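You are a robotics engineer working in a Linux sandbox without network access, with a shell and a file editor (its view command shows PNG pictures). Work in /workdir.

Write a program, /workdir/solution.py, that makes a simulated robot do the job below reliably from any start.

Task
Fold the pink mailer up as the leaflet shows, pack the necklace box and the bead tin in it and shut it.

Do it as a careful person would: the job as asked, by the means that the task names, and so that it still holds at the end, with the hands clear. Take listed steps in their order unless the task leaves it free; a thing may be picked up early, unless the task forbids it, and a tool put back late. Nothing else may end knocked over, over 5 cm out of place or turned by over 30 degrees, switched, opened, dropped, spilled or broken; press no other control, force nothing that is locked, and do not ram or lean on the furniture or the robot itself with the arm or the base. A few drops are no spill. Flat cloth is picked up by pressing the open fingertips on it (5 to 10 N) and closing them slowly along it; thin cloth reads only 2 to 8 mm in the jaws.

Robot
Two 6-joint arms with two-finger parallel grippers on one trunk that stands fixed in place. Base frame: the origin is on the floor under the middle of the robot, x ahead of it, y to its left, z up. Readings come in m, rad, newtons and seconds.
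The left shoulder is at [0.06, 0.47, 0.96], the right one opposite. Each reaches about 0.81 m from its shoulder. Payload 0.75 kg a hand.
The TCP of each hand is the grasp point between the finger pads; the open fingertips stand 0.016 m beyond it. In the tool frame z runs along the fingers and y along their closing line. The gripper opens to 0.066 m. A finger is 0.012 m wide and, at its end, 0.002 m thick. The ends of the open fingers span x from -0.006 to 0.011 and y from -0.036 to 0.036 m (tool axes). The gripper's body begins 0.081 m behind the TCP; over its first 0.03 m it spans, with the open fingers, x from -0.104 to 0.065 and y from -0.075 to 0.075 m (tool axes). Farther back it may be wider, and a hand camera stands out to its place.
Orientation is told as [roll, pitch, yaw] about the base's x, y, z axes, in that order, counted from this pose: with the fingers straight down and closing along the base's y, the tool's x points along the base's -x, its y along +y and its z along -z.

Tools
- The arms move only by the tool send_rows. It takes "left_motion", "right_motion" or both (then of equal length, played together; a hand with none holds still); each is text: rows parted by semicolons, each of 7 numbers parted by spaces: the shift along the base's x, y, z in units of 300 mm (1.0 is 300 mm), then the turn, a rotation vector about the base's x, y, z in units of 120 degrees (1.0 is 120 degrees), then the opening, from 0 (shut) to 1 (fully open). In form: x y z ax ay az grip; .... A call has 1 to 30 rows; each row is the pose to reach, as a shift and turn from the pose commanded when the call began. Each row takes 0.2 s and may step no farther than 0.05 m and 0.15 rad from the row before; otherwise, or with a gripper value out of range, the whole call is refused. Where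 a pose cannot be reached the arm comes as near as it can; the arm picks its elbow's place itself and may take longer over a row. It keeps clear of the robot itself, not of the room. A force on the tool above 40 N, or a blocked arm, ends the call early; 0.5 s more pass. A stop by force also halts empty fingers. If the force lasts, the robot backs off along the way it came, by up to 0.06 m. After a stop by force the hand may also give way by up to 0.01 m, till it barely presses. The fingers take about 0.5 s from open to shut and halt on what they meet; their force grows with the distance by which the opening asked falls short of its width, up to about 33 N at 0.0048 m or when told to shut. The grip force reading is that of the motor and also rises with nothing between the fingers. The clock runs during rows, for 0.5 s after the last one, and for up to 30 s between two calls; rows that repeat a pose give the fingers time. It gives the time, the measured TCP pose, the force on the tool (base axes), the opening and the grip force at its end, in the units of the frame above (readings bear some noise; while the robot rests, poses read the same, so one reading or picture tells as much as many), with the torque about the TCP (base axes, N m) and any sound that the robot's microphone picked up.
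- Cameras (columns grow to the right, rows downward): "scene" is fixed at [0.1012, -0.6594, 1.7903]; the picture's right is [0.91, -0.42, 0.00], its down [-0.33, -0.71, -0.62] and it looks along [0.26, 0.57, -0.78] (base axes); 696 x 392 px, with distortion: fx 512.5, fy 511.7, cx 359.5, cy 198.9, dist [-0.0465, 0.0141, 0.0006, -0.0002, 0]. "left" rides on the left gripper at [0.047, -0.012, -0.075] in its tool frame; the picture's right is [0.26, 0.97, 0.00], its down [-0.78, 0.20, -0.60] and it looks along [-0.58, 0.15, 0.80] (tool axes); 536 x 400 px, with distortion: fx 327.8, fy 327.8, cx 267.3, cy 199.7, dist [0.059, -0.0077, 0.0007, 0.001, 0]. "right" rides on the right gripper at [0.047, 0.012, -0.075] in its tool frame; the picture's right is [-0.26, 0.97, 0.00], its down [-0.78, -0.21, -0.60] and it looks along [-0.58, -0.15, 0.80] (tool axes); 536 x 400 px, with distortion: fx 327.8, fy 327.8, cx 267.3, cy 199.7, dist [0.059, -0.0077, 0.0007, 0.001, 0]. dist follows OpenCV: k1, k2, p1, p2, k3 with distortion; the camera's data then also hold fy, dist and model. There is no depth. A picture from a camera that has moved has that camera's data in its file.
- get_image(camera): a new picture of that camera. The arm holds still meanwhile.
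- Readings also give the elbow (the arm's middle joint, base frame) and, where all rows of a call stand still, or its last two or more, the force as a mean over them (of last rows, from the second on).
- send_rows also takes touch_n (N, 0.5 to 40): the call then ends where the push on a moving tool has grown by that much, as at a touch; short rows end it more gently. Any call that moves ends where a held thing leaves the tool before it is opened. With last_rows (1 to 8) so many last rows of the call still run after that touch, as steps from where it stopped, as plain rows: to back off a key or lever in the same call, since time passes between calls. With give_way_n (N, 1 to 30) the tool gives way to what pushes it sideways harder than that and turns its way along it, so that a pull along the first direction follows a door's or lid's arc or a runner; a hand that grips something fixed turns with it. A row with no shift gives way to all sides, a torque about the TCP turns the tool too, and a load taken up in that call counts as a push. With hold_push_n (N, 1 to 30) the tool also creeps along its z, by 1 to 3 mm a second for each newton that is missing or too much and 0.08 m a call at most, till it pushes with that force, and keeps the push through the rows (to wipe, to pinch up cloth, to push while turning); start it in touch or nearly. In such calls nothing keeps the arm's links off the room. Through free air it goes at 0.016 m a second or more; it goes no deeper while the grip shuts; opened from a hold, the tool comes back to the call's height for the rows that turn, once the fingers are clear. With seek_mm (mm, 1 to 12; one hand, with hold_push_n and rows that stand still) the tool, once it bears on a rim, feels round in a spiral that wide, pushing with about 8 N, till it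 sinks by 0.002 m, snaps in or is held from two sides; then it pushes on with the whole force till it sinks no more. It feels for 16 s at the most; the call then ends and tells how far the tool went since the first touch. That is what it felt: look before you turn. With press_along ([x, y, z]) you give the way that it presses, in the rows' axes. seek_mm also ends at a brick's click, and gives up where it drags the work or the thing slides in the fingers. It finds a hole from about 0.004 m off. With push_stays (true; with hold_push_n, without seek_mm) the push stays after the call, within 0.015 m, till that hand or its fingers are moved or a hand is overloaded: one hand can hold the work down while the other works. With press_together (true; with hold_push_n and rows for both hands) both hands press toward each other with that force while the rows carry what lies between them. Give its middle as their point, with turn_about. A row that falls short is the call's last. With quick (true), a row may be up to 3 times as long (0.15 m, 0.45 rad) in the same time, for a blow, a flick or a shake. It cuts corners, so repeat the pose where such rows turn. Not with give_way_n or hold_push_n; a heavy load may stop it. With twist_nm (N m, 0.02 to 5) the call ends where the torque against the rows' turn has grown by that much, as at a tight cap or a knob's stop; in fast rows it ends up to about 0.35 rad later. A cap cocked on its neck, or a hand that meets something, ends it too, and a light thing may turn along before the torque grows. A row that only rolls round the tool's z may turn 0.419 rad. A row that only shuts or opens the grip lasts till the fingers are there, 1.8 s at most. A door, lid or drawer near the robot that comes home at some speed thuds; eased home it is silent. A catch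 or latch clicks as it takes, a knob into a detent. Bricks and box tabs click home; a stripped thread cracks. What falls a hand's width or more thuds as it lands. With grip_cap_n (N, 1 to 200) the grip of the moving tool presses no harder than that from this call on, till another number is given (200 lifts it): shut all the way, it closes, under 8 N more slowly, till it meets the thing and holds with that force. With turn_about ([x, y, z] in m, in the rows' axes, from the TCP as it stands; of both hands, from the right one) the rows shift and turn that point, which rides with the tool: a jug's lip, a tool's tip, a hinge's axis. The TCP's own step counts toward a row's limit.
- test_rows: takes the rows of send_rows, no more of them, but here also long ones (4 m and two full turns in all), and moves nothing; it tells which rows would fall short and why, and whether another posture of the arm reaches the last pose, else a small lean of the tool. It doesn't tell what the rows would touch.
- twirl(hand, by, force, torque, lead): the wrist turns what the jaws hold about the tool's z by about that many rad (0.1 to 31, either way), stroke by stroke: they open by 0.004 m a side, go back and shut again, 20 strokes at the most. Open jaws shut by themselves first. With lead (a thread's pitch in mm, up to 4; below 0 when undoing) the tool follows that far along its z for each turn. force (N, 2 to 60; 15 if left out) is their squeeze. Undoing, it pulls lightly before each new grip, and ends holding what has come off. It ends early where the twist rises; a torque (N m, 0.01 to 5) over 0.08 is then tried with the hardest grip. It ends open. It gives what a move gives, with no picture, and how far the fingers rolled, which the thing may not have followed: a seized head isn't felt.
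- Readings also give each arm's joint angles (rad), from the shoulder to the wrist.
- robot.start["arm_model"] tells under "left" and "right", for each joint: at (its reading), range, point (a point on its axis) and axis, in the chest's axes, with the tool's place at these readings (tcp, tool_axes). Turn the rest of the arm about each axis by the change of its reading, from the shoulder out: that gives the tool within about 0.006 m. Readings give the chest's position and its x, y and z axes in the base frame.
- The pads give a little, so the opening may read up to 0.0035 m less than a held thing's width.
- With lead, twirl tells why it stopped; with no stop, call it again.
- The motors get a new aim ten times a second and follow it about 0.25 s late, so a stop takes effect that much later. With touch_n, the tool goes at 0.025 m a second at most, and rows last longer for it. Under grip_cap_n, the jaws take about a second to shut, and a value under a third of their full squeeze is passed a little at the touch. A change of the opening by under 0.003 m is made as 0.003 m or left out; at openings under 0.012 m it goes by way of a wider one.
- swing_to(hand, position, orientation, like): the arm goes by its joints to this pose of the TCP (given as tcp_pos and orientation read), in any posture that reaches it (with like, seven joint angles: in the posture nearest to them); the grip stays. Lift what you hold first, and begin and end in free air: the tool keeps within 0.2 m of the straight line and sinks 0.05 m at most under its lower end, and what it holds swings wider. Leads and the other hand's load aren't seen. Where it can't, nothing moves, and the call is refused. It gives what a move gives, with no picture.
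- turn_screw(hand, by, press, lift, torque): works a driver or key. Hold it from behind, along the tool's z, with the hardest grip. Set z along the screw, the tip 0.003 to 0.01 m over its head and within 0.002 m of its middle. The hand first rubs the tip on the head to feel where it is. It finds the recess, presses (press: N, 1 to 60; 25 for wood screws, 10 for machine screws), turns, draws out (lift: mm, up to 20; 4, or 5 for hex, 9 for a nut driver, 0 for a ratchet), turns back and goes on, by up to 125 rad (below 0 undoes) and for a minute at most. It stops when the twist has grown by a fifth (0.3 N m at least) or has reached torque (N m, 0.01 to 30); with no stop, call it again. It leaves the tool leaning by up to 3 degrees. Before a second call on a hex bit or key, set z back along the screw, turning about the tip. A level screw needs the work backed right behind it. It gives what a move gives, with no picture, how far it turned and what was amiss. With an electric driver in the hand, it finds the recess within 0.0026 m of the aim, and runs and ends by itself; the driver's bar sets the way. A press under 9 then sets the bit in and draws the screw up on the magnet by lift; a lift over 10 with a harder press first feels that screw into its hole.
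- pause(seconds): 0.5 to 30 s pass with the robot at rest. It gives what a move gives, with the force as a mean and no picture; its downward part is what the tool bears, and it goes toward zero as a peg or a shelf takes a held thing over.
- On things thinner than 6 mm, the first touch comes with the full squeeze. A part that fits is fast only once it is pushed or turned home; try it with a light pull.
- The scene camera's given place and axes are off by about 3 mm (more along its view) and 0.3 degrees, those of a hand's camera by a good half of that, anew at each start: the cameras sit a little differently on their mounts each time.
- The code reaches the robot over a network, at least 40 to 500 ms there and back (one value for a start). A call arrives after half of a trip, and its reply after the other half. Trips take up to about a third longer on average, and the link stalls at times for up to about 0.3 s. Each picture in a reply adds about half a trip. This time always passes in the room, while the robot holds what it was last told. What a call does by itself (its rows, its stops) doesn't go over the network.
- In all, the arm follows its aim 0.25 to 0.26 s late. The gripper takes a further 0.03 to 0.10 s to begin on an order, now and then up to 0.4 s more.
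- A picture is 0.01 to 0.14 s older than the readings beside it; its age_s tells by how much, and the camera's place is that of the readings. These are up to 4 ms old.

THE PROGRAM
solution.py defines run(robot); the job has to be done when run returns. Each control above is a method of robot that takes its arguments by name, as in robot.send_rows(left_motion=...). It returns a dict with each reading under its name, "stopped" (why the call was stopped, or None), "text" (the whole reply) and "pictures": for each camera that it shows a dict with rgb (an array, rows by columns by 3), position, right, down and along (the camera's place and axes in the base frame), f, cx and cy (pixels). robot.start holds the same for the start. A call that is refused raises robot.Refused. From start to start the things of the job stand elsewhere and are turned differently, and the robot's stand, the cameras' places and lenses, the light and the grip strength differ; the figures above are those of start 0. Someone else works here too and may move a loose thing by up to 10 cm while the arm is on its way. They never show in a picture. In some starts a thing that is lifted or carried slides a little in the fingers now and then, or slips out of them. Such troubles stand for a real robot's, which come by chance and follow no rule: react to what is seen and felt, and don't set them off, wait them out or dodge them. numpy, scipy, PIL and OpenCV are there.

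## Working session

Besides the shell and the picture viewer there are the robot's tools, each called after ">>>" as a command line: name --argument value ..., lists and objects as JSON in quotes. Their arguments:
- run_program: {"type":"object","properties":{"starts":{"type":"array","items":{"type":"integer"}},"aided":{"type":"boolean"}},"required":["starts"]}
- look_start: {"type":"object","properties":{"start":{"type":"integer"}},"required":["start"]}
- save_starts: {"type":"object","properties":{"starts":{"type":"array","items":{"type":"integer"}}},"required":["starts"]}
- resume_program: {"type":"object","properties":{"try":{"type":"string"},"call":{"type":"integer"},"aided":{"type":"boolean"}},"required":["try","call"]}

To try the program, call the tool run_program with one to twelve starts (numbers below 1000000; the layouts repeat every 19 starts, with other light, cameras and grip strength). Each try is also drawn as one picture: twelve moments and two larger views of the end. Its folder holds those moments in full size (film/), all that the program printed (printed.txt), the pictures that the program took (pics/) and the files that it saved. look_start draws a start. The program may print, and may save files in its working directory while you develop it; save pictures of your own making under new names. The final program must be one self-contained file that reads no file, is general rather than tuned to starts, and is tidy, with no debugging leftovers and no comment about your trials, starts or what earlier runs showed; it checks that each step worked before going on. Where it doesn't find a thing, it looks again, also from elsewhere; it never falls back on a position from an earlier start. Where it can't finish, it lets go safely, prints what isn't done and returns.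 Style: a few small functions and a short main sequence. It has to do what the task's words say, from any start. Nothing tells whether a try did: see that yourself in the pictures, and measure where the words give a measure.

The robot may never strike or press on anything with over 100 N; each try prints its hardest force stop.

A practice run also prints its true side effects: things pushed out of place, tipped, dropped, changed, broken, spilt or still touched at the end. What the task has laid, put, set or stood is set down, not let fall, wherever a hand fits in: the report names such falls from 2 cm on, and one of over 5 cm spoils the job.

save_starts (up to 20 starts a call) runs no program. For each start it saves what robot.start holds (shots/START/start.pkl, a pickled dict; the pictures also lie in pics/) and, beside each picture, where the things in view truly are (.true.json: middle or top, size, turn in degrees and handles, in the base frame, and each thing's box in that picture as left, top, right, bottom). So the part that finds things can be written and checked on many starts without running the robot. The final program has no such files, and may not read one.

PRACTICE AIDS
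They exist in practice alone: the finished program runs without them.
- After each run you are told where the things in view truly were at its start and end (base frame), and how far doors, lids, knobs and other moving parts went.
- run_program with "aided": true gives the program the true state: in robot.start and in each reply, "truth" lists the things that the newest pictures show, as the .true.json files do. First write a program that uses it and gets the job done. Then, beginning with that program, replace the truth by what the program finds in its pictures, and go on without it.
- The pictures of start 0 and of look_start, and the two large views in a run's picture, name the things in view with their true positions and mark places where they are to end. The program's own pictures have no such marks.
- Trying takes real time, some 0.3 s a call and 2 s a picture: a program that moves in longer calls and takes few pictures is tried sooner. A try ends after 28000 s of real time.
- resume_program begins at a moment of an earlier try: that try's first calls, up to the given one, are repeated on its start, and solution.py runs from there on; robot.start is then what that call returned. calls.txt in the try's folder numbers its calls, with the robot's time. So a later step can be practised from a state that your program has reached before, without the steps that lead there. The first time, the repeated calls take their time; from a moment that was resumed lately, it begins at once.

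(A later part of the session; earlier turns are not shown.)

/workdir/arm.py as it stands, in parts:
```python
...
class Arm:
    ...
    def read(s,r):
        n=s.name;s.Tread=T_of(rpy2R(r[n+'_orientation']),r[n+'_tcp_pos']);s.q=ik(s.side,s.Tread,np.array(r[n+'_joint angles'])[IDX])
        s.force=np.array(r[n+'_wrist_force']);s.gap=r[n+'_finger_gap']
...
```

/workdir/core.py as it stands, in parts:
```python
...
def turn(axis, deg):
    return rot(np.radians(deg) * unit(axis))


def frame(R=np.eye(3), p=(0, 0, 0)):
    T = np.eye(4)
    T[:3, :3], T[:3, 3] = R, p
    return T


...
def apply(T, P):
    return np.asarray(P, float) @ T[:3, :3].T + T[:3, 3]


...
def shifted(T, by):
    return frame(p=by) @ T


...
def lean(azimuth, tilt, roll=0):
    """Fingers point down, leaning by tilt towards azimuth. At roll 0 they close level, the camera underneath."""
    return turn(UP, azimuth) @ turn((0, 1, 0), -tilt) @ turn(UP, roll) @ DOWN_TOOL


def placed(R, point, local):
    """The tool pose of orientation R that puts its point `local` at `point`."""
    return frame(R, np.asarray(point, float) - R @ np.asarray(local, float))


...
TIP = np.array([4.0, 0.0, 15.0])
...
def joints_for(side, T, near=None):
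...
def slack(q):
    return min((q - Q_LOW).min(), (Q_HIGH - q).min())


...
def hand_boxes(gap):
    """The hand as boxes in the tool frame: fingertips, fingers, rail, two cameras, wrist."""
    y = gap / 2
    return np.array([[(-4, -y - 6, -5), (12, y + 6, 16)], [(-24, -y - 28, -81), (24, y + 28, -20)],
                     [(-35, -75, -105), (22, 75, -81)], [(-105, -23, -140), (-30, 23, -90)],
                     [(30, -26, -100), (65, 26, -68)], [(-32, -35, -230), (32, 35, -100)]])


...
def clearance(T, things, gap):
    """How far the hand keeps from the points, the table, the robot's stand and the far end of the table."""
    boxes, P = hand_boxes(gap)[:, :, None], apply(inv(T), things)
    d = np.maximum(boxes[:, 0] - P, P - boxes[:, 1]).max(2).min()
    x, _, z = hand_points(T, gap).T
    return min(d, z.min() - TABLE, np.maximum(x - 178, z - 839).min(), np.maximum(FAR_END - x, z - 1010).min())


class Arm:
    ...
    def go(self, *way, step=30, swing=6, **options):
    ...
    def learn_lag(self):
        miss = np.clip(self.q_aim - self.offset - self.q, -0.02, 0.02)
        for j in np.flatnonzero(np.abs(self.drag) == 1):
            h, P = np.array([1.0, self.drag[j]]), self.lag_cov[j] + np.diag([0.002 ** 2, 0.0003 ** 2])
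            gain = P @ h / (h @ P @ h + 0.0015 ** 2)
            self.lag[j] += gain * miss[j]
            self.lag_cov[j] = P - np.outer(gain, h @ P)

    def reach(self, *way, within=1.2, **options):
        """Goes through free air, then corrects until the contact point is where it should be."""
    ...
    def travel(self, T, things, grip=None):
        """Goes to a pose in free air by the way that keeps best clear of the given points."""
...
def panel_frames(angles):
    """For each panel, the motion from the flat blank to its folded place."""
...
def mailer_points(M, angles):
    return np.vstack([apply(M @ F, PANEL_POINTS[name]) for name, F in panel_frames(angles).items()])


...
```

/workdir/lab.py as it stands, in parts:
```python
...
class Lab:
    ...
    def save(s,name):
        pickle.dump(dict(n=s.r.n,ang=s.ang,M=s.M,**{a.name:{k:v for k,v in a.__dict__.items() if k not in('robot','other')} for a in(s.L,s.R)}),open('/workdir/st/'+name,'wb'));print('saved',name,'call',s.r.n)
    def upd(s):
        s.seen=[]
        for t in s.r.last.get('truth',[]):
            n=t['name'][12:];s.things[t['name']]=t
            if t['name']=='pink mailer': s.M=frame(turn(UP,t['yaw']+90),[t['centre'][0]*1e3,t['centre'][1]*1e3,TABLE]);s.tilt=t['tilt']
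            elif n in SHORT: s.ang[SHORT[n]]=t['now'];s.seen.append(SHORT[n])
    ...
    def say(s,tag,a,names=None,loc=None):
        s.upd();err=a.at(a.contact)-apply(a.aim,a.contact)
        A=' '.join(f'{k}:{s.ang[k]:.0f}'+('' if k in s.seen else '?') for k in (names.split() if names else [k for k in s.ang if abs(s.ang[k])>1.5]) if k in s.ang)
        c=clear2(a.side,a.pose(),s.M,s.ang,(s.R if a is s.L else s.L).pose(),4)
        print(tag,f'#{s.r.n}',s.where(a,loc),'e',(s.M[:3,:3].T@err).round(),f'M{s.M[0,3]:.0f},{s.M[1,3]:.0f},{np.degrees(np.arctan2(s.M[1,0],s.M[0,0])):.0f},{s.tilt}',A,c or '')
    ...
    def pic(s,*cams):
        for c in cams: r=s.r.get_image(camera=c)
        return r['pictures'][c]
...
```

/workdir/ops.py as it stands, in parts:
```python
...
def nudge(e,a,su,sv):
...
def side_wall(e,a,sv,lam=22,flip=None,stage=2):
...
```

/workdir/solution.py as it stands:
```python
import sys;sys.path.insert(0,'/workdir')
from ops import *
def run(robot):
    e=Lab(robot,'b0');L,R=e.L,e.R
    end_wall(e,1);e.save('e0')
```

>>> resume_program --try "015_start10" --call 17 --aided true

```text
start 10: the program ran to its end; ended at 129 s after 52 calls; force stops 0; side effects: order box right inner is still touched; picture: runs/036_start10/film.png
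truly, at the start (base frame, m): pink mailer middle [0.315, 0.112, 0.741], turned -89.0 degrees; necklace box middle [0.33, -0.316, 0.758], turned 129.0 degrees; pink mailer inside top [0.319, 0.112, 0.743], turned -89.0 degrees; bead tin middle [0.415, -0.257, 0.757], turned -55.0 degrees; pink mailer front wall middle [0.222, 0.11, 0.741], turned to 0.0 degrees (shut 90.0, open 0.0); pink mailer right outer wall middle [0.317, -0.018, 0.741], turned to 0.0 degrees (shut 90.0, open 0.0); pink mailer right front ear middle [0.226, -0.012, 0.741], turned to -0.0 degrees (shut 90.0, open 0.0); pink mailer right wall top middle [0.318, -0.052, 0.741], turned to 0.0 degrees (shut 90.0, open 0.0); pink mailer right inner wall middle [0.319, -0.087, 0.741], turned to 0.0 degrees (shut 90.0, open 0.0); pink mailer back wall middle [0.408, 0.114, 0.741], turned to -0.0 degrees (shut 90.0, open 0.0); pink mailer right back ear middle [0.409, -0.008, 0.741], turned to 0.0 degrees (shut 90.0, open 0.0); blue bead board middle [0.362, -0.294, 0.744], turned 125.0 degrees; pink mailer left front ear middle [0.22, 0.233, 0.741], turned to -0.0 degrees (shut 90.0, open 0.0); pink mailer left outer wall middle [0.312, 0.242, 0.741], turned to 0.0 degrees (shut 90.0, open 0.0); pink mailer left back ear middle [0.404, 0.237, 0.741], turned to 0.0 degrees (shut 90.0, open 0.0); pink mailer left wall top middle [0.311, 0.277, 0.741], turned to 0.0 degrees (shut 90.0, open 0.0)
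truly, at the end (base frame, m): pink mailer middle [0.311, 0.115, 0.742], turned -89.0 degrees; necklace box middle [0.33, -0.316, 0.758], turned 129.0 degrees; pink mailer inside top [0.315, 0.115, 0.743], turned -89.0 degrees; bead tin middle [0.415, -0.257, 0.757], turned -55.0 degrees; pink mailer right inner wall middle [0.315, -0.084, 0.741], turned to 0.1 degrees (shut 90.0, open 0.0); pink mailer right wall top middle [0.314, -0.05, 0.741], turned to -0.1 degrees (shut 90.0, open 0.0); pink mailer right outer wall middle [0.314, -0.015, 0.742], turned to -0.0 degrees (shut 90.0, open 0.0); pink mailer left back ear middle [0.37, 0.239, 0.772], turned to 3.5 degrees (shut 90.0, open 0.0); pink mailer left inner wall middle [0.306, 0.314, 0.742], turned to -0.0 degrees (shut 90.0, open 0.0); pink mailer left wall top middle [0.307, 0.28, 0.742], turned to 0.0 degrees (shut 90.0, open 0.0); pink mailer right back ear middle [0.382, -0.005, 0.771], turned to -11.4 degrees (shut 90.0, open 0.0); pink mailer left lid wing middle [0.378, 0.227, 0.865], turned to 0.0 degrees (shut 90.0, open 0.0); pink mailer left outer wall middle [0.308, 0.245, 0.742], turned to 0.0 degrees (shut 90.0, open 0.0); pink mailer right front ear middle [0.222, -0.009, 0.742], turned to 1.0 degrees (shut 90.0, open 0.0); pink mailer right lid wing middle [0.382, 0.006, 0.865], turned to 0.8 degrees (shut 90.0, open 0.0); pink mailer left front ear middle [0.216, 0.235, 0.742], turned to 1.3 degrees (shut 90.0, open 0.0)
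truly, parts that move: pink mailer front wall turns from 90 (shut) to 0 (open) degrees: 0 at the start, 0 to 0 on the way, 0 at the end; pink mailer right outer wall turns from 90 (shut) to 0 (open) degrees: 0 at the start, -7.5 to 1.3 on the way, -0 at the end; pink mailer right front ear turns from 90 (shut) to 0 (open) degrees: -0 at the start, -0 to 1 on the way, 1 at the end; pink mailer right wall top turns from 90 (shut) to 0 (open) degrees: 0 at the start, -0.2 to 2.6 on the way, -0.1 at the end; pink mailer right inner wall turns from 90 (shut) to 0 (open) degrees: 0 at the start, 0 to 4.3 on the way, 0.1 at the end; pink mailer back wall turns from 90 (shut) to 0 (open) degrees: -0 at the start, -0.3 to 146.4 on the way, 87.4 at the end; pink mailer right back ear turns from 90 (shut) to 0 (open) degrees: 0 at the start, -24.4 to 0.8 on the way, -11.4 at the end; pink mailer left front ear turns from 90 (shut) to 0 (open) degrees: -0 at the start, -0 to 1.4 on the way, 1.3 at the end
hold #24 [  25.9 -195.5    5.4] e [ 1. -0. -0.] M315,112,1,0  
push #33 [ 80.8 159.6  -1.9] e [-0. 13.  2.] M314,110,1,0 bearL:0 back:0 
ramp #34 [ 84.5 154.    1. ] e [ 5.  9. -1.] M314,110,1,0 bearL:2 back:0 
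lift #35 [ 84.5 145.9  29.5] e [ 5. 12. -1.] M314,109,1,0 bearL:33 back:0 
off #36 [ 81.  163.4  30.9] e [ 1. -1.  0.] M314,109,1,0 bearL:11 back:0 
pre #44 [ 97.1 161.7   1.8] e [-1. -0. -0.] M314,109,1,0 bearL:11 back:0 
under #45 [ 97.9 139.6   3.1] e [-0.  2.  1.] M314,109,1,0 bearL:19 back:0 
shut #47 [101.4 114.   25.4] e [-1. -3.  2.] M314,109,1,3 bearL:42 back:-0 
2.0
138 #54 [ 43.5 117.4  42.1] e [ 1. -1.  2.] M313,112,1,1 back:135 bearL:-28 bearR:-1 
146 #57 [ 41.6 115.   38.3] e [ 0.  1. -3.] M312,113,1,0 back:141 bearL:-40 bearR:-10 
152 #60 [ 42.4 112.3  37.5] e [ 0.  3. -4.] M311,113,2,0 back:144 bearL:-50 bearR:-18 
156 #63 [ 41.2 111.3  35.7] e [-2.  5. -6.] M308,114,2,1 back:146 bearL:-53 bearR:-24 
held #65 [ 42.2 111.2  35.7] e [-2.  5. -6.] M307,114,2,1 back:146 bearL:-54 bearR:-24 
up #66 [ 47.2 120.3  38.6] e [ 1.  4. -2.] M311,115,1,1 back:95 bearL:28 bearR:-11 
free #69 [ 39.5 176.8  72.6] e [ 8. 13. -2.] M311,115,1,0 back:95? bearR:-11 bearL:4 
saved e0 call 69
```

```bash
cd /workdir; cat runs/027_start10/solution.py; cat runs/031_start10/solution.py; cat runs/030_start10/solution.py; cat > t.py <<'E'
from ops import *
import itertools
# search tool orientations for pushing an ear from 0 to 145
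def pose(su,sv,t,az,tilt,roll,h,r=44):
    c,s=np.cos(np.radians(t)),np.sin(np.radians(t))
    return placed(lean(az,tilt,roll),(su*(61.5-r*s+4*c),sv*(95+r*c+4*s),h),TIP)
M=frame(turn(UP,-5),(400,130,740))
for su in(-1,1):
  for sv in(1,-1):
    side=sv;name=('bear' if su>0 else 'fear')+('L' if sv>0 else 'R')
    for t in(10,55,100,145):
        ang=dict(back=86,front=86);ang[name]=t
        if su>0: ang['fear'+name[-1]]=88
        F=panel_frames(ang);pts=np.vstack([apply(M@F[n],PANEL_POINTS[n]) for n in PANELS if n!=name and n[:3] not in('bas','out','top','inn')]);E=apply(M@F[name],PANEL_POINTS[name])
        out=[]
        nrm=np.array((su*np.cos(np.radians(t)),sv*np.sin(np.radians(t)),0))
        for az,tilt,roll in itertools.product(range(-180,180,20),(0,15,30,45,55),range(-180,180,30)):
            if tilt==0 and az: continue
            T=M@pose(su,sv,t,az,tilt,roll,34)
            if (inv(M)@T)[:3,2]@nrm>-0.1: continue
            sl=slack(joints_for(side,T))
            if sl<0.2: continue
            c=clearance(T,pts,0);out.append((round(min(c,22)+20*min(sl,.5)),round(c),round(sl,2),az,tilt,roll))
        out.sort(reverse=True);print(name,t,len(out),[tuple(map(float,o[1:])) for o in out[:5]])
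E
python3 t.py
```

```text
import sys;sys.path.insert(0,'/workdir')
from ops import *
def run(robot):
    e=Lab(robot,'d0');L,R=e.L,e.R
    L.go(shifted(L.aim,(0,60,60)));unhold(e,R);e.travel(R,placed(lean(60,20),(300,-250,900),TIP));drag(e,L,420,130,-10)
    e.travel(L,placed(lean(-60,20),(330,400,900),TIP))
    end_wall(e,-1);e.save('d1')
    ear(e,L,-1,1);ear(e,L,1,1);e.save('d2')
import sys;sys.path.insert(0,'/workdir')
from ops import *
def run(robot):
    e=Lab(robot,'d1');L,R=e.L,e.R
    for su in(-1,1): nudge(e,L,su,1);ear(e,L,su,1)
    hold(e,L,(0,195),lean(-90,30));unhold(e,R);e.save('d1b')
    for su in(-1,1): nudge(e,R,su,-1);ear(e,R,su,-1)
    e.save('d2');e.say('all',R)
import sys;sys.path.insert(0,'/workdir')
from ops import *
def run(robot):
    e=Lab(robot,'d1');L,R=e.L,e.R
    for su in(-1,1): nudge(e,L,su,1);ear(e,L,su,1)
    hold(e,L,(0,195),lean(-90,30));unhold(e,R)
    for su in(-1,1): nudge(e,R,su,-1);ear(e,R,su,-1)
    e.save('d2');e.say('all',R)
fearL 10 262 [(28.0, 0.64, -80.0, 55.0, 90.0), (28.0, 0.63, -80.0, 55.0, -90.0), (27.0, 0.66, -80.0, 45.0, 90.0), (27.0, 0.66, -80.0, 45.0, 60.0), (27.0, 0.64, -80.0, 45.0, -120.0)]
fearL 55 271 [(29.0, 0.66, -80.0, 45.0, 90.0), (29.0, 0.65, -80.0, 45.0, -90.0), (28.0, 0.66, -80.0, 45.0, -180.0), (28.0, 0.62, -80.0, 55.0, -90.0), (28.0, 0.61, -80.0, 55.0, 90.0)]
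fearL 100 264 [(25.0, 0.59, -80.0, 55.0, 90.0), (22.0, 0.58, -100.0, 45.0, -150.0), (21.0, 0.63, -80.0, 45.0, 90.0), (20.0, 0.59, -80.0, 55.0, 120.0), (19.0, 0.63, -80.0, 45.0, 120.0)]
fearL 145 248 [(12.0, 0.51, 160.0, 15.0, 30.0), (11.0, 0.53, 160.0, 15.0, 60.0), (10.0, 0.62, -140.0, 15.0, 0.0), (9.0, 0.67, -120.0, 15.0, -150.0), (9.0, 0.66, -120.0, 15.0, 30.0)]
fearR 10 188 [(26.0, 0.49, 40.0, 55.0, -90.0), (25.0, 0.49, 60.0, 15.0, -120.0), (28.0, 0.43, 80.0, 55.0, -90.0), (22.0, 0.49, 60.0, 15.0, 120.0), (22.0, 0.48, 60.0, 15.0, 30.0)]
fearR 55 257 [(27.0, 0.45, 100.0, 45.0, 120.0), (27.0, 0.45, 100.0, 30.0, 150.0), (27.0, 0.45, 100.0, 30.0, 60.0), (26.0, 0.44, 100.0, 45.0, 150.0), (25.0, 0.43, 40.0, 55.0, -90.0)]
fearR 100 177 [(22.0, 0.37, 100.0, 45.0, 150.0), (25.0, 0.32, 80.0, 55.0, -90.0), (20.0, 0.32, 80.0, 55.0, -120.0), (18.0, 0.38, 80.0, 30.0, 90.0), (19.0, 0.32, 60.0, 30.0, -90.0)]
fearR 145 58 [(9.0, 0.29, 100.0, 55.0, -120.0), (8.0, 0.32, 100.0, 45.0, 0.0), (8.0, 0.32, 100.0, 45.0, -180.0), (8.0, 0.31, 100.0, 55.0, 0.0), (8.0, 0.27, 100.0, 55.0, 90.0)]
bearL 10 157 [(23.0, 0.38, -100.0, 55.0, 0.0), (23.0, 0.38, -100.0, 55.0, -90.0), (23.0, 0.37, -100.0, 55.0, 30.0), (23.0, 0.36, -100.0, 55.0, 90.0), (23.0, 0.23, -120.0, 55.0, 30.0)]
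bearL 55 244 [(27.0, 0.61, -60.0, 55.0, 90.0), (25.0, 0.62, -60.0, 55.0, 30.0), (25.0, 0.54, -80.0, 55.0, 30.0), (24.0, 0.62, -60.0, 55.0, -90.0), (24.0, 0.49, -60.0, 45.0, -90.0)]
bearL 100 255 [(14.0, 0.54, -80.0, 55.0, 90.0), (13.0, 0.61, -80.0, 45.0, 90.0), (13.0, 0.61, -80.0, 45.0, -180.0), (13.0, 0.55, -80.0, 55.0, -90.0), (11.0, 0.55, -80.0, 55.0, -120.0)]
bearL 145 283 [(14.0, 0.47, 20.0, 30.0, 120.0), (13.0, 0.57, 20.0, 30.0, -120.0), (13.0, 0.56, 20.0, 30.0, -180.0), (15.0, 0.32, 0.0, 30.0, -90.0), (15.0, 0.32, 0.0, 30.0, -150.0)]
bearR 10 33 [(23.0, 0.29, 100.0, 55.0, 0.0), (23.0, 0.29, 100.0, 55.0, -30.0), (23.0, 0.28, 100.0, 55.0, 90.0), (23.0, 0.28, 100.0, 55.0, -90.0), (20.0, 0.28, 100.0, 55.0, -120.0)]
bearR 55 121 [(25.0, 0.38, 80.0, 55.0, -30.0), (21.0, 0.38, 80.0, 55.0, -60.0), (22.0, 0.31, 100.0, 55.0, -60.0), (20.0, 0.39, 80.0, 55.0, -120.0), (20.0, 0.39, 80.0, 55.0, 120.0)]
bearR 100 161 [(14.0, 0.33, 80.0, 55.0, -90.0), (13.0, 0.32, 80.0, 55.0, 90.0), (13.0, 0.32, 80.0, 55.0, 0.0), (13.0, 0.23, 80.0, 45.0, -90.0), (13.0, 0.22, 80.0, 45.0, -180.0)]
bearR 145 79 [(11.0, 0.22, 40.0, 30.0, 90.0), (8.0, 0.24, 40.0, 30.0, -180.0), (6.0, 0.23, 40.0, 30.0, 120.0), (5.0, 0.24, 40.0, 30.0, 150.0), (5.0, 0.24, 40.0, 30.0, -90.0)]
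```

```bash
cd /workdir; cat > solution.py <<'E'
import sys;sys.path.insert(0,'/workdir')
from ops import *
def run(robot):
    e=Lab(robot,'d1');L,R=e.L,e.R;w='front'
    L.contact=TIP
    # open jaws straddle the front wall
    def P(W): return e.M@placed(lean(-45,15,135-90),apply(panel_frames({'front':W})['front'],(-61.5-50,30,1.4)),TIP)
    O=lean(-90,15,0)
    def Q(W,k): return e.M@placed(O,apply(panel_frames({'front':W})['front'],(-61.5-52,30,1.4+k*1.4)),(4,15*k*np.sign(O[0,1]),15))
    Z=lambda: Q(81,0)
    e.travel(L,shifted(Z(),UP*60),30/66);L.reach(Z());e.pic('left');e.upd();print('start',e.ang['front'])
    for W in(100,70,100,62,100,50,100,92,110,130):
        k=1 if W<81 else -1
        L.go(Q(W,k),step=5);e.pic('left');e.upd();a=e.ang['front'];e.r.pause(seconds=2)
        L.go(Q(81 if W>55 else 72,0),step=5);e.r.pause(seconds=1);e.upd();print(W,a,'->',e.ang['front'],'front' in e.seen)
E
```

```text
(no output)
```

>>> resume_program --try "027_start10" --call 129 --aided true

```text
start 10: the program ran to its end; ended at 390 s after 61 calls; force stops 0; side effects: order box right inner is still touched; picture: runs/037_start10/film.png
truly, at the start (base frame, m): pink mailer middle [0.315, 0.112, 0.741], turned -89.0 degrees; necklace box middle [0.33, -0.316, 0.758], turned 129.0 degrees; pink mailer inside top [0.319, 0.112, 0.743], turned -89.0 degrees; bead tin middle [0.415, -0.257, 0.757], turned -55.0 degrees; pink mailer front wall middle [0.222, 0.11, 0.741], turned to 0.0 degrees (shut 90.0, open 0.0); pink mailer right outer wall middle [0.317, -0.018, 0.741], turned to 0.0 degrees (shut 90.0, open 0.0); pink mailer right front ear middle [0.226, -0.012, 0.741], turned to -0.0 degrees (shut 90.0, open 0.0); pink mailer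 right wall top middle [0.318, -0.052, 0.741], turned to 0.0 degrees (shut 90.0, open 0.0); pink mailer right inner wall middle [0.319, -0.087, 0.741], turned to 0.0 degrees (shut 90.0, open 0.0); pink mailer back wall middle [0.408, 0.114, 0.741], turned to -0.0 degrees (shut 90.0, open 0.0); pink mailer right back ear middle [0.409, -0.008, 0.741], turned to 0.0 degrees (shut 90.0, open 0.0); blue bead board middle [0.362, -0.294, 0.744], turned 125.0 degrees; pink mailer left front ear middle [0.22, 0.233, 0.741], turned to -0.0 degrees (shut 90.0, open 0.0); pink mailer left outer wall middle [0.312, 0.242, 0.741], turned to 0.0 degrees (shut 90.0, open 0.0); pink mailer left back ear middle [0.404, 0.237, 0.741], turned to 0.0 degrees (shut 90.0, open 0.0); pink mailer left wall top middle [0.311, 0.277, 0.741], turned to 0.0 degrees (shut 90.0, open 0.0)
truly, at the end (base frame, m): pink mailer middle [0.407, 0.127, 0.741], turned -95.0 degrees; necklace box middle [0.33, -0.316, 0.758], turned 129.0 degrees; pink mailer inside top [0.411, 0.127, 0.743], turned -95.0 degrees; bead tin middle [0.415, -0.257, 0.757], turned -55.0 degrees; pink mailer right inner wall middle [0.39, -0.072, 0.741], turned to 0.1 degrees (shut 90.0, open 0.0); pink mailer front wall middle [0.343, 0.132, 0.773], turned to 85.7 degrees (shut 90.0, open 0.0); pink mailer right wall top middle [0.393, -0.037, 0.741], turned to -0.1 degrees (shut 90.0, open 0.0); pink mailer right outer wall middle [0.396, -0.003, 0.742], turned to 0.0 degrees (shut 90.0, open 0.0); pink mailer right front ear middle [0.33, 0.011, 0.771], turned to -4.9 degrees (shut 90.0, open 0.0); pink mailer left front ear middle [0.353, 0.254, 0.772], turned to -1.7 degrees (shut 90.0, open 0.0); pink mailer right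 back ear middle [0.467, -0.001, 0.77], turned to -9.9 degrees (shut 90.0, open 0.0); pink mailer left outer wall middle [0.418, 0.256, 0.742], turned to 0.5 degrees (shut 90.0, open 0.0); pink mailer back wall middle [0.474, 0.121, 0.773], turned to 79.9 degrees (shut 90.0, open 0.0); pink mailer lid middle [0.489, 0.12, 0.863], turned to 0.0 degrees (shut 90.0, open 0.0); pink mailer left wall top middle [0.421, 0.291, 0.742], turned to 0.2 degrees (shut 90.0, open 0.0); pink mailer left back ear middle [0.484, 0.243, 0.771], turned to -0.2 degrees (shut 90.0, open 0.0)
truly, parts that move: pink mailer front wall turns from 90 (shut) to 0 (open) degrees: 0 at the start, 0 to 122.1 on the way, 85.7 at the end; pink mailer right outer wall turns from 90 (shut) to 0 (open) degrees: 0 at the start, 0 to 0.1 on the way, 0 at the end; pink mailer right front ear turns from 90 (shut) to 0 (open) degrees: -0 at the start, -5 to -0 on the way, -4.9 at the end; pink mailer right wall top turns from 90 (shut) to 0 (open) degrees: 0 at the start, -0.1 to 0 on the way, -0.1 at the end; pink mailer right inner wall turns from 90 (shut) to 0 (open) degrees: 0 at the start, 0 to 0.1 on the way, 0.1 at the end; pink mailer back wall turns from 90 (shut) to 0 (open) degrees: -0 at the start, -0 to 80 on the way, 79.9 at the end; pink mailer right back ear turns from 90 (shut) to 0 (open) degrees: 0 at the start, -9.9 to 0 on the way, -9.9 at the end; pink mailer left front ear turns from 90 (shut) to 0 (open) degrees: -0 at the start, -1.7 to -0 on the way, -1.7 at the end
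start 85.7
100 100.6 -> 85.7 True
70 71.5 -> 72.3 True
100 99.9 -> 85.7 True
62 64.2 -> 73.3 True
100 101.7 -> 85.7 True
50 54.1 -> 68.8 True
100 99.9 -> 85.7 True
92 93.2 -> 85.7 True
110 109.3 -> 85.7 True
130 121.9 -> 85.7 True
```

```bash
cd /workdir
cat > t.py <<'E'
from ops import *
from scipy.optimize import minimize
ts=(5,30,55,80,105,130,150)
def pose(su,sv,t,az,tilt,roll,h,r=44):
    c,s=np.cos(np.radians(t)),np.sin(np.radians(t))
    return placed(lean((su*az-90)*sv,tilt,roll),(su*(61.5-r*s+4*c),sv*(95+r*c+4*s),h),TIP)
Ms=[frame(turn(UP,m[2]),(m[0],m[1],740)) for m in((400,130,-2),(410,220,-15),(400,280,0))]
for su in(-1,1):
    sv=1;name=('bear' if su>0 else 'fear')+'L'
    ang=dict(back=86,front=86,bearL=25)
    if su>0: ang['fearL']=88
    F=panel_frames(ang);pts=np.vstack([apply(F[n],PANEL_POINTS[n]) for n in PANELS if n!=name and n[:3] not in('bas','out','top','inn')])
    def ev(x):
        o=[]
        for t in ts:
            az,tilt=np.interp(t,(5,150),x[0:2]),np.interp(t,(5,150),x[2:4]);T=pose(su,sv,t,az,tilt,x[4],34)
            nrm=np.array((su*np.cos(np.radians(t)),sv*np.sin(np.radians(t)),0))
            o.append((min(slack(joints_for(1,M@T)) for M in Ms),clearance(Ms[0]@T,apply(Ms[0],pts),0),np.degrees(np.arcsin(-T[:3,2]@nrm))))
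        return np.array(o)
    def f(x):
        o=ev(x);return (np.maximum(0,.4-o[:,0])**2*900+np.maximum(0,16-o[:,1])**2/9+np.maximum(0,25-o[:,2])**2/40).sum()
    res=[minimize(f,[-20,40,45,40,r],method='Nelder-Mead',options=dict(maxfev=300,initial_simplex=np.array([-20,40,45,40,r])+np.vstack([np.zeros(5),np.eye(5)*15]))) for r in(-180,-120,-60,0,60,120)]
    for r in sorted(res,key=lambda r:r.fun)[:3]: print(name,round(r.fun,1),r.x.round());print(ev(r.x).T.round(2))
E
time python3 t.py
```

```text
fearL 4.5 [-29.  13.  55.  51. 119.]
[[ 0.4  0.5  0.6  0.5  0.5  0.5  0.5]
 [20.  21.5 22.9 24.3 15.8 15.3  9.7]
 [27.5 39.8 49.  52.9 49.9 41.4 32.4]]
fearL 5.2 [-30.  22.  44.  41. -84.]
[[ 0.4  0.5  0.5  0.5  0.4  0.4  0.4]
 [21.4 26.9 26.9 22.2 19.1 13.8  9.6]
 [23.6 32.5 39.1 42.2 41.4 36.9 31.1]]
fearL 5.2 [-30.  22.  44.  41. -84.]
[[ 0.4  0.5  0.5  0.5  0.4  0.4  0.4]
 [21.4 26.9 26.9 22.2 19.1 13.8  9.6]
 [23.6 32.5 39.1 42.3 41.4 36.8 31.1]]
bearL 45.9 [ 3. 18. 53. 63. 85.]
[[ 0.3  0.4  0.4  0.4  0.4  0.4  0.4]
 [21.2 21.3 16.  18.4 10.3  4.3  9.7]
 [ 1.6 19.7 37.3 52.5 59.8 53.5 41.6]]
bearL 53.7 [-5. 22. 43. 65. 61.]
[[ 0.3  0.4  0.4  0.5  0.5  0.4  0.4]
 [10.2 16.5 21.1 13.7  9.2  1.4  6.8]
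 [ 6.6 21.6 36.8 50.5 58.4 55.1 45.4]]
bearL 56.8 [  -2.    3.   45.   56. -177.]
[[ 0.3  0.4  0.4  0.4  0.4  0.4  0.4]
 [13.7 12.7 14.  15.4 10.8  3.4  2.4]
 [ 4.8 22.1 38.1 49.5 50.6 40.3 27.1]]
real	0m21.749s
user	0m21.287s
sys	0m0.159s
```

```bash
cd /workdir; cat > t.py <<'E'
from ops import *
from scipy.optimize import minimize
ts=(15,35,55,80,105,130,150);K=(15,80,150)
def pose(su,sv,t,az,tilt,roll,h,r=44):
    c,s=np.cos(np.radians(t)),np.sin(np.radians(t))
    return placed(lean((su*az-90)*sv,tilt,roll),(su*(61.5-r*s+4*c),sv*(95+r*c+4*s),h),TIP)
Ms=[frame(turn(UP,m[2]),(m[0],m[1],740)) for m in((400,130,-2),(410,220,-15),(400,280,0))]
for su in(1,):
    sv=1;name=('bear' if su>0 else 'fear')+'L'
    ang=dict(back=80,front=86,bearL=25)
    if su>0: ang['fearL']=88
    F=panel_frames(ang);pts=np.vstack([apply(F[n],PANEL_POINTS[n]) for n in PANELS if n!=name and n[:3] not in('bas','out','top','inn')])
    def ev(x):
        o=[]
        for t in ts:
            az,tilt,roll=[np.interp(t,K,k) for k in x.reshape(3,3)];T=pose(su,sv,t,az,tilt,roll,36)
            nrm=np.array((su*np.cos(np.radians(t)),sv*np.sin(np.radians(t)),0))
            o.append((min(slack(joints_for(1,M@T)) for M in Ms),clearance(Ms[0]@T,apply(Ms[0],pts),0),np.degrees(np.arcsin(-T[:3,2]@nrm))))
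        return np.array(o)
    def f(x):
        o=ev(x);return (np.maximum(0,.35-o[:,0])**2*900+np.maximum(0,16-o[:,1])**2/9+np.maximum(0,20-o[:,2])**2/60).sum()+((np.diff(x.reshape(3,3))/30)**2).sum()
    res=[minimize(f,x0,method='Nelder-Mead',options=dict(maxfev=600,initial_simplex=x0+np.vstack([np.zeros(9),np.eye(9)*15]))) for r in(-120,-60,0,60,120) for x0 in [np.array([0,35,60,50,45,35,r,r,r])]]
    for r in sorted(res,key=lambda r:r.fun)[:3]: print(name,round(r.fun,1),r.x.round());print(ev(r.x).T.round(2))
E
time python3 t.py
```

```text
bearL 48.5 [-2. 16. 32. 51. 39. 43. 23. 21. -7.]
[[ 0.3  0.4  0.5  0.5  0.4  0.3  0.3]
 [25.3 21.1 13.6 14.6  7.4  0.6  8. ]
 [13.5 22.9 29.9 34.5 39.9 40.4 36.9]]
bearL 106.5 [ 4. -8. 62. 54. 55. 43. 67. 75. 63.]
[[ 0.3  0.3  0.3  0.3  0.5  0.3  0.2]
 [15.2 22.2 21.8 13.   8.8 -5.3  2.3]
 [ 9.  27.6 44.  55.  50.8 46.7 43.4]]
bearL 120.2 [  5.   2.  62.  54.  51.  43. 127. 125. 126.]
[[ 0.3  0.4  0.4  0.4  0.5  0.3  0.2]
 [24.8 25.8 20.2 12.   6.4 -4.9 -0.7]
 [ 7.7 24.  38.2 49.2 47.2 45.  42.9]]
real	0m18.993s
user	0m17.610s
sys	0m0.104s
```

```bash
cd /workdir; python3 - <<'E'
s=open('core.py').read()
s=s.replace('''    return np.array([[(-4, -y - 6, -5), (12, y + 6, 16)], [(-24, -y - 28, -81), (24, y + 28, -20)],
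''','''    return np.array([[(-7, -y - 10, -10), (13, y + 10, 16)], [(-16, -y - 20, -32), (18, y + 20, -10)],
                     [(-24, -y - 28, -81), (24, y + 28, -32)],
''')
open('core.py','w').write(s)
s=open('ops.py').read()
s+='''
EARWAY2={(1,1):((0,22,42),(51,42,38),(15,15,5)),(-1,1):((-30,-4,22),(44,42,41),(-84,)*3)}
def ear2_pose(su,sv,t,r=44,z=0):
    c,s=np.cos(np.radians(t)),np.sin(np.radians(t));az,tilt,roll=[np.interp(t,(10,80,150),k) for k in EARWAY2[su,sv]]
    return placed(lean((su*az-90)*sv,tilt,roll),(su*(61.5-r*s+4*c),sv*(95+r*c+4*s),33+z),TIP)
def ear2(e,a,su,sv,peak=150):
    a.contact=TIP;name=('bear' if su>0 else 'fear')+('L' if sv>0 else 'R');w=name+(' back' if su>0 else ' front');M=e.M
    P=lambda *k:M@ear2_pose(su,sv,*k);t0=e.ang[name]-16
    e.travel(a,P(t0,75,25),0);a.reach(P(t0))
    a.go(*[P(t) for t in np.linspace(t0+10,80,6)],step=8);e.say('mid',a,w);a.learn_lag();M=e.M
    a.go(*[P(t) for t in np.linspace(90,peak,6)],step=8);e.pic('scene');e.say('peak',a,w)
    e.r.pause(seconds=10);a.go(*[P(t) for t in np.linspace(peak,75,6)],P(70,60,45),step=10);e.pic('scene');e.say('rest',a,w)
def touch_up(e,a,su):
    wall='back' if su>0 else 'front';O=lean(-125,50,0) if su>0 else lean(-55,40,0);M=e.M
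    P=lambda u,v=80,z=45:M@placed(O,(su*u,v,z),TIP)
    print(slack(joints_for(1,P(64))),clearance(P(80),mailer_points(M,e.ang),0))
    e.travel(a,P(105,120,60),0);a.reach(P(86));a.go(P(62),step=4);e.say('touch',a,wall+' lid wingL');a.go(P(86),P(105,120,60));e.pic('scene');e.say('up',a,wall+' lid wingL')
'''
open('ops.py','w').write(s)
E
cat > solution.py <<'E'
import sys;sys.path.insert(0,'/workdir')
from ops import *
def run(robot):
    e=Lab(robot,'d1');L,R=e.L,e.R
    for su in(-1,1): nudge(e,L,su,1);ear2(e,L,su,1)
    for su in(1,-1): touch_up(e,L,su)
    e.save('e2')
    side_wall(e,L,1,20,1);e.save('e3')
E
```

```text
(no output)
```

>>> resume_program --try "027_start10" --call 129 --aided true

```text
start 10: the program ran to its end; ended at 524 s after 104 calls; force stops 1, the hardest at 43 N; side effects: order box left front ear is still touched; order box right inner is still touched; picture: runs/038_start10/film.png
truly, at the start (base frame, m): pink mailer middle [0.315, 0.112, 0.741], turned -89.0 degrees; necklace box middle [0.33, -0.316, 0.758], turned 129.0 degrees; pink mailer inside top [0.319, 0.112, 0.743], turned -89.0 degrees; bead tin middle [0.415, -0.257, 0.757], turned -55.0 degrees; pink mailer front wall middle [0.222, 0.11, 0.741], turned to 0.0 degrees (shut 90.0, open 0.0); pink mailer right outer wall middle [0.317, -0.018, 0.741], turned to 0.0 degrees (shut 90.0, open 0.0); pink mailer right front ear middle [0.226, -0.012, 0.741], turned to -0.0 degrees (shut 90.0, open 0.0); pink mailer right wall top middle [0.318, -0.052, 0.741], turned to 0.0 degrees (shut 90.0, open 0.0); pink mailer right inner wall middle [0.319, -0.087, 0.741], turned to 0.0 degrees (shut 90.0, open 0.0); pink mailer back wall middle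 [0.408, 0.114, 0.741], turned to -0.0 degrees (shut 90.0, open 0.0); pink mailer right back ear middle [0.409, -0.008, 0.741], turned to 0.0 degrees (shut 90.0, open 0.0); blue bead board middle [0.362, -0.294, 0.744], turned 125.0 degrees; pink mailer left front ear middle [0.22, 0.233, 0.741], turned to -0.0 degrees (shut 90.0, open 0.0); pink mailer left outer wall middle [0.312, 0.242, 0.741], turned to 0.0 degrees (shut 90.0, open 0.0); pink mailer left back ear middle [0.404, 0.237, 0.741], turned to 0.0 degrees (shut 90.0, open 0.0); pink mailer left wall top middle [0.311, 0.277, 0.741], turned to 0.0 degrees (shut 90.0, open 0.0)
truly, at the end (base frame, m): pink mailer middle [0.355, 0.117, 0.741], turned -80.0 degrees; necklace box middle [0.33, -0.316, 0.758], turned 129.0 degrees; pink mailer inside top [0.359, 0.117, 0.743], turned -80.0 degrees; bead tin middle [0.415, -0.257, 0.757], turned -55.0 degrees; pink mailer right inner wall middle [0.39, -0.079, 0.741], turned to 0.1 degrees (shut 90.0, open 0.0); pink mailer left front ear middle [0.296, 0.204, 0.778], turned to 85.9 degrees (shut 90.0, open 0.0); pink mailer right wall top middle [0.384, -0.046, 0.741], turned to -0.1 degrees (shut 90.0, open 0.0); pink mailer left outer wall middle [0.332, 0.245, 0.741], turned to -0.0 degrees (shut 90.0, open 0.0); pink mailer left back ear middle [0.391, 0.221, 0.782], turned to 87.2 degrees (shut 90.0, open 0.0); pink mailer right outer wall middle [0.378, -0.011, 0.742], turned to 0.0 degrees (shut 90.0, open 0.0); pink mailer left wall top middle [0.326, 0.279, 0.742], turned to 0.7 degrees (shut 90.0, open 0.0); pink mailer right front ear middle [0.306, -0.016, 0.77], turned to -4.9 degrees (shut 90.0, open 0.0); pink mailer left inner wall middle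 [0.321, 0.304, 0.763], turned to 42.3 degrees (shut 90.0, open 0.0); pink mailer front wall middle [0.287, 0.104, 0.772], turned to 75.5 degrees (shut 90.0, open 0.0); pink mailer right back ear middle [0.456, 0.011, 0.765], turned to -7.6 degrees (shut 90.0, open 0.0); pink mailer back wall middle [0.432, 0.13, 0.768], turned to 58.3 degrees (shut 90.0, open 0.0)
truly, parts that move: pink mailer front wall turns from 90 (shut) to 0 (open) degrees: 0 at the start, 0 to 87.4 on the way, 75.5 at the end; pink mailer right outer wall turns from 90 (shut) to 0 (open) degrees: 0 at the start, -0.5 to 1.2 on the way, 0 at the end; pink mailer right front ear turns from 90 (shut) to 0 (open) degrees: -0 at the start, -5 to -0 on the way, -4.9 at the end; pink mailer right wall top turns from 90 (shut) to 0 (open) degrees: 0 at the start, -0.1 to 0.1 on the way, -0.1 at the end; pink mailer right inner wall turns from 90 (shut) to 0 (open) degrees: 0 at the start, 0 to 0.3 on the way, 0.1 at the end; pink mailer back wall turns from 90 (shut) to 0 (open) degrees: -0 at the start, -0 to 92.2 on the way, 58.3 at the end; pink mailer right back ear turns from 90 (shut) to 0 (open) degrees: 0 at the start, -9.9 to 0 on the way, -7.6 at the end; pink mailer left front ear turns from 90 (shut) to 0 (open) degrees: -0 at the start, -1.7 to 145.6 on the way, 85.9 at the end
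slack 0.2707842548092969 camera u -0.9396926207859084
travel left 3 0.38 [ 0.3  0.2  2.4  0.6  0.5 -0.1]
!! 210 ['stopped in row 5 (left hand): the force on the tool passed its limit at 43 N (the readings are from after the stop); the commanded pose is n']
push #211 [ -1.1 236.7  -1. ] e [0. 0. 0.] M353,119,10,0 outerL:0 topL:-0 innerL:-0 fearL:86 bearL:87 front:75? back:58? 
ramp #213 [  5.6 230.4   2.8] e [7. 7. 0.] M355,118,10,0 outerL:0 topL:0 innerL:0 fearL:86 bearL:87 front:75? back:58? 
lift #214 [  6.4 202.2  51.1] e [8. 6. 5.] M355,117,10,0 outerL:-0 topL:3 innerL:53 fearL:86 bearL:87 front:75? back:58 
(0, 38) #215 [  6.8 174.3  60.8] e [ 8. -6. 15.] M355,117,10,0 outerL:-0 topL:-0 innerL:84 fearL:86 bearL:87 front:75 back:58? 
(30, 42) #216 [ -1.1 143.1  72.8] e [ 0.  2. -6.] M355,117,10,0 outerL:-0 topL:1 innerL:42 fearL:86 bearL:87 front:75 back:58 
(60, 45) #217 [-1.4 96.4 84.4] e [ 0.  2. -0.] M355,117,10,0 outerL:-0 topL:1 innerL:42 fearL:86 bearL:87 front:75 back:58 
(88, 52) #218 [-0.4 57.1 61.9] e [1. 1. 1.] M355,117,10,0 outerL:-0 topL:1 innerL:42? fearL:86 bearL:87 front:75 back:58 
rest #222 [ -1.6 169.1  83.3] e [ 0.  1. -0.] M355,117,10,0 outerL:-0 topL:1 innerL:42 fearL:86 bearL:87 front:75 back:58? 
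A #223 [ -1.4 168.6  82.7] e [ 0.  0. -1.] M355,117,10,0 outerL:-0 topL:1 innerL:42 fearL:86 bearL:87 front:75? back:58? 
(50, 32) #224 [ -1.6 126.8  94.9] e [-0.  1. -0.] M355,117,10,0 outerL:-0 topL:1 innerL:42 fearL:86 bearL:87 front:75 back:58? 
(70, 43) #225 [-0.8 80.7 86.2] e [ 1. -1.  1.] M355,117,10,0 outerL:-0 topL:1 innerL:42 fearL:86 bearL:87 front:75 back:58 
(88, 50) #226 [-1.7 56.6 64.7] e [-0.  1.  0.] M355,117,10,0 outerL:-0 topL:1 innerL:42 fearL:86 bearL:87 front:75 back:58 
(58, 55) #227 [-1.1 56.7 51.8] e [0. 0. 1.] M355,117,10,0 outerL:-0 topL:1 innerL:42 fearL:86 bearL:87 front:75 back:58 
(66, 46) #228 [-0.8 62.3 41.3] e [ 1. -0.  1.] M355,117,10,0 outerL:-0 topL:1 innerL:42 fearL:86 bearL:87 front:75 back:58 
(74, 35) #229 [-1.5 71.3 31.8] e [0. 1. 1.] M355,117,10,0 outerL:-0 topL:1 innerL:42 fearL:86 bearL:87 front:75 back:58 
(82, 23) #230 [-1.9 82.3 25.6] e [-0.  1.  0.] M355,117,10,0 outerL:-0 topL:1 innerL:42 fearL:86 bearL:87 front:75 back:58 
(90, 10) #231 [-2.2 94.2 21.9] e [-1.  2. -1.] M355,117,10,0 outerL:-0 topL:1 innerL:42 fearL:86 bearL:87 front:75 back:58 
pinch #233 [-1.5 66.7 21.4] e [ 0.  2. -1.] M355,117,10,0 outerL:-0 topL:1 innerL:42 fearL:86 bearL:87 front:76 back:58 
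1.0
saved e3 call 233
```

```bash
cd /workdir; head -24 runs/038_start10/printed.txt | cut -c1-200
```

```text
u 15
down #139 [-12.  130.4   3.2] e [ 3. -2. -0.] M395,129,-2,0 fearL:-2 front:86 
shut #140 [-17.4 131.8   2.8] e [-3. -0. -1.] M394,129,-2,0 fearL:47 front:87 
free #142 [  6.  178.7  61.2] e [ 4.  4. -1.] M399,128,-3,0 fearL:21 front:87? 
mid #153 [-19.4 109.3  34.5] e [1. 3. 2.] M400,128,-3,0 fearL:79 front:87 
peak #155 [-33.8  58.4  34.6] e [ 2. -1.  2.] M400,128,-3,0 fearL:146 front:75 
rest #158 [ -5.5 119.3  77.2] e [ 0. -0. -1.] M399,128,-3,0 fearL:87 front:75 
u 15.029890016859
down #169 [ 16.9 131.6   2.4] e [ 2. -0. -1.] M399,128,-3,0 bearL:-0 back:80 
!! 170 ['stopped in row 8 (left hand): the held thing left the tool; the commanded pose is now the measured one']
shut #171 [ 25.4 136.    3. ] e [0. 0. 0.] M397,128,-2,0 bearL:37 back:84 
free #173 [  5.6 178.4  65.4] e [3. 0. 4.] M396,128,-2,0 bearL:19 back:84? 
mid #179 [ 19.9 111.2  31.8] e [ 1.  5. -1.] M396,128,-2,0 bearL:82 back:90 
peak #181 [36.5 59.  33.1] e [0. 0. 0.] M396,128,-2,0 bearL:145 back:73 
rest #184 [  5.8 119.3  78.6] e [-1. -0.  1.] M396,128,-2,0 bearL:87 back:73 
0.27566591681860797 -10.127561631587781
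travel left -12 0.19 [ 0.2  1.   1.1  0.8  1.6 -2.2]
touch #193 [124.7  66.7  47.8] e [ 4. -0.  3.] M353,119,10,0 back:65 lid:-84 wingL:-1 
up #195 [172.1  97.   58.5] e [ 1.  0. -1.] M353,119,10,0 back:58 lid:-57 wingL:-1 
-0.06670903781728033 -6.828555857562719
travel left -15 -0.0 [ 1.1  0.1  2.8 -2.6  0.4  2.9]
!! 198 ["left hand out of reach, approached as far as the arm can: row 21 (row 21: the arm would meet the robot's body; short by 0.011 m and 0.035 ra"]
!! 199 ["left hand out of reach, approached as far as the arm can: row 1 (row 1: the arm would meet the robot's body; short by 0.026 m and 0.017 rad)"]
!! 200 ["left hand out of reach, approached as far as the arm can: row 1 (row 1: the arm would meet the robot's body; short by 0.007 m and 0.017 rad)"]
```

```bash
cd /workdir; cat > srch.py <<'E'
from ops import *
import itertools
def search(side,way,ang,Ms,azs=range(-180,180,15),tilts=(0,15,30,40,50,60),rolls=range(-180,180,30),skip=(),ok=None,gap=0,top=8,cap=25):
    F=panel_frames(ang);pts=np.vstack([apply(F[n],PANEL_POINTS[n]) for n in PANELS if n not in skip]);out=[]
    Ms=[frame(turn(UP,m[2]),(m[0],m[1],740)) for m in Ms]
    for az,tilt,roll in itertools.product(azs,tilts,rolls):
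        if tilt==0 and az!=azs[0]: continue
        O=lean(az,tilt,roll)
        if ok and not ok(O): continue
        Ts=way(O);sl=min(slack(joints_for(side,M@T)) for M in Ms for T in Ts)
        if sl<.1: continue
        c=min(clearance(Ms[0]@T,apply(Ms[0],pts),gap) for T in Ts)
        out.append((round(min(c,cap)+30*min(sl,.4),1),int(c),round(float(sl),2),az,tilt,roll))
    out.sort(reverse=True);print([o[1:] for o in out[:top]])
E
cat > t.py <<'E'
from srch import *
Ms=((400,130,-2),(410,220,-15),(400,280,0))
for v,z in((85,40),(85,55)):
  search(1,lambda O:[placed(O,p,TIP) for p in((95,v+30,z+10),(90,v,z),(78,v,z))],dict(back=73,front=75,fearL=87,bearL=87),Ms,skip=('back',),ok=lambda O:O[0,2]<-.1)
  search(1,lambda O:[placed(O,p,TIP) for p in((66,v,z),)],dict(back=91,front=75,fearL=87,bearL=87),Ms,skip=('back','bearL'),ok=lambda O:O[0,2]<-.1)
search(1,lambda O:[placed(O,p,TIP) for p in((-92,80,45),(-64,80,45))],dict(back=86,front=86,fearL=87,bearL=87),Ms,skip=('front','fearL'),ok=lambda O:O[0,2]>.2)
E
time python3 t.py
```

```text
[(-10, 0.14, -105, 50, 150), (-10, 0.13, -135, 30, 150), (-11, 0.15, -105, 50, -150), (-11, 0.14, -105, 50, -180), (-17, 0.35, -135, 15, 30), (-10, 0.1, -120, 40, 120), (-19, 0.39, -120, 15, -150), (-19, 0.38, -120, 15, 60)]
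[(-5, 0.41, -135, 15, 150), (-6, 0.41, -135, 15, 120), (-5, 0.38, -150, 15, 150), (-6, 0.45, -120, 15, 120), (-5, 0.33, -105, 40, 120), (-5, 0.31, 150, 15, -150), (-1, 0.16, -105, 60, -120), (0, 0.14, -105, 60, 120)]
[(-18, 0.4, -120, 15, 120), (-18, 0.4, -120, 15, 90), (-18, 0.41, -120, 15, -150), (-18, 0.4, -120, 15, -180), (-18, 0.4, -120, 15, 150), (-19, 0.42, -120, 15, 0), (-19, 0.42, -120, 15, -120), (-19, 0.41, -120, 15, 30)]
[(-5, 0.44, -135, 15, 150), (-6, 0.41, -150, 15, 150), (-6, 0.44, -135, 15, 120), (-6, 0.47, -120, 15, 120), (-6, 0.36, -105, 40, 90), (0, 0.17, -105, 60, 120), (-5, 0.33, 150, 15, -150), (-6, 0.36, 120, 15, -120)]
[(30, 0.52, 45, 30, -60), (29, 0.52, 45, 30, 0), (29, 0.52, 45, 30, -30), (29, 0.52, 45, 30, -90), (28, 0.64, 60, 30, -60), (28, 0.63, 60, 30, -30), (28, 0.63, 60, 30, -90), (28, 0.63, 60, 30, -120)]
real	0m4.672s
user	0m4.120s
sys	0m0.138s
```

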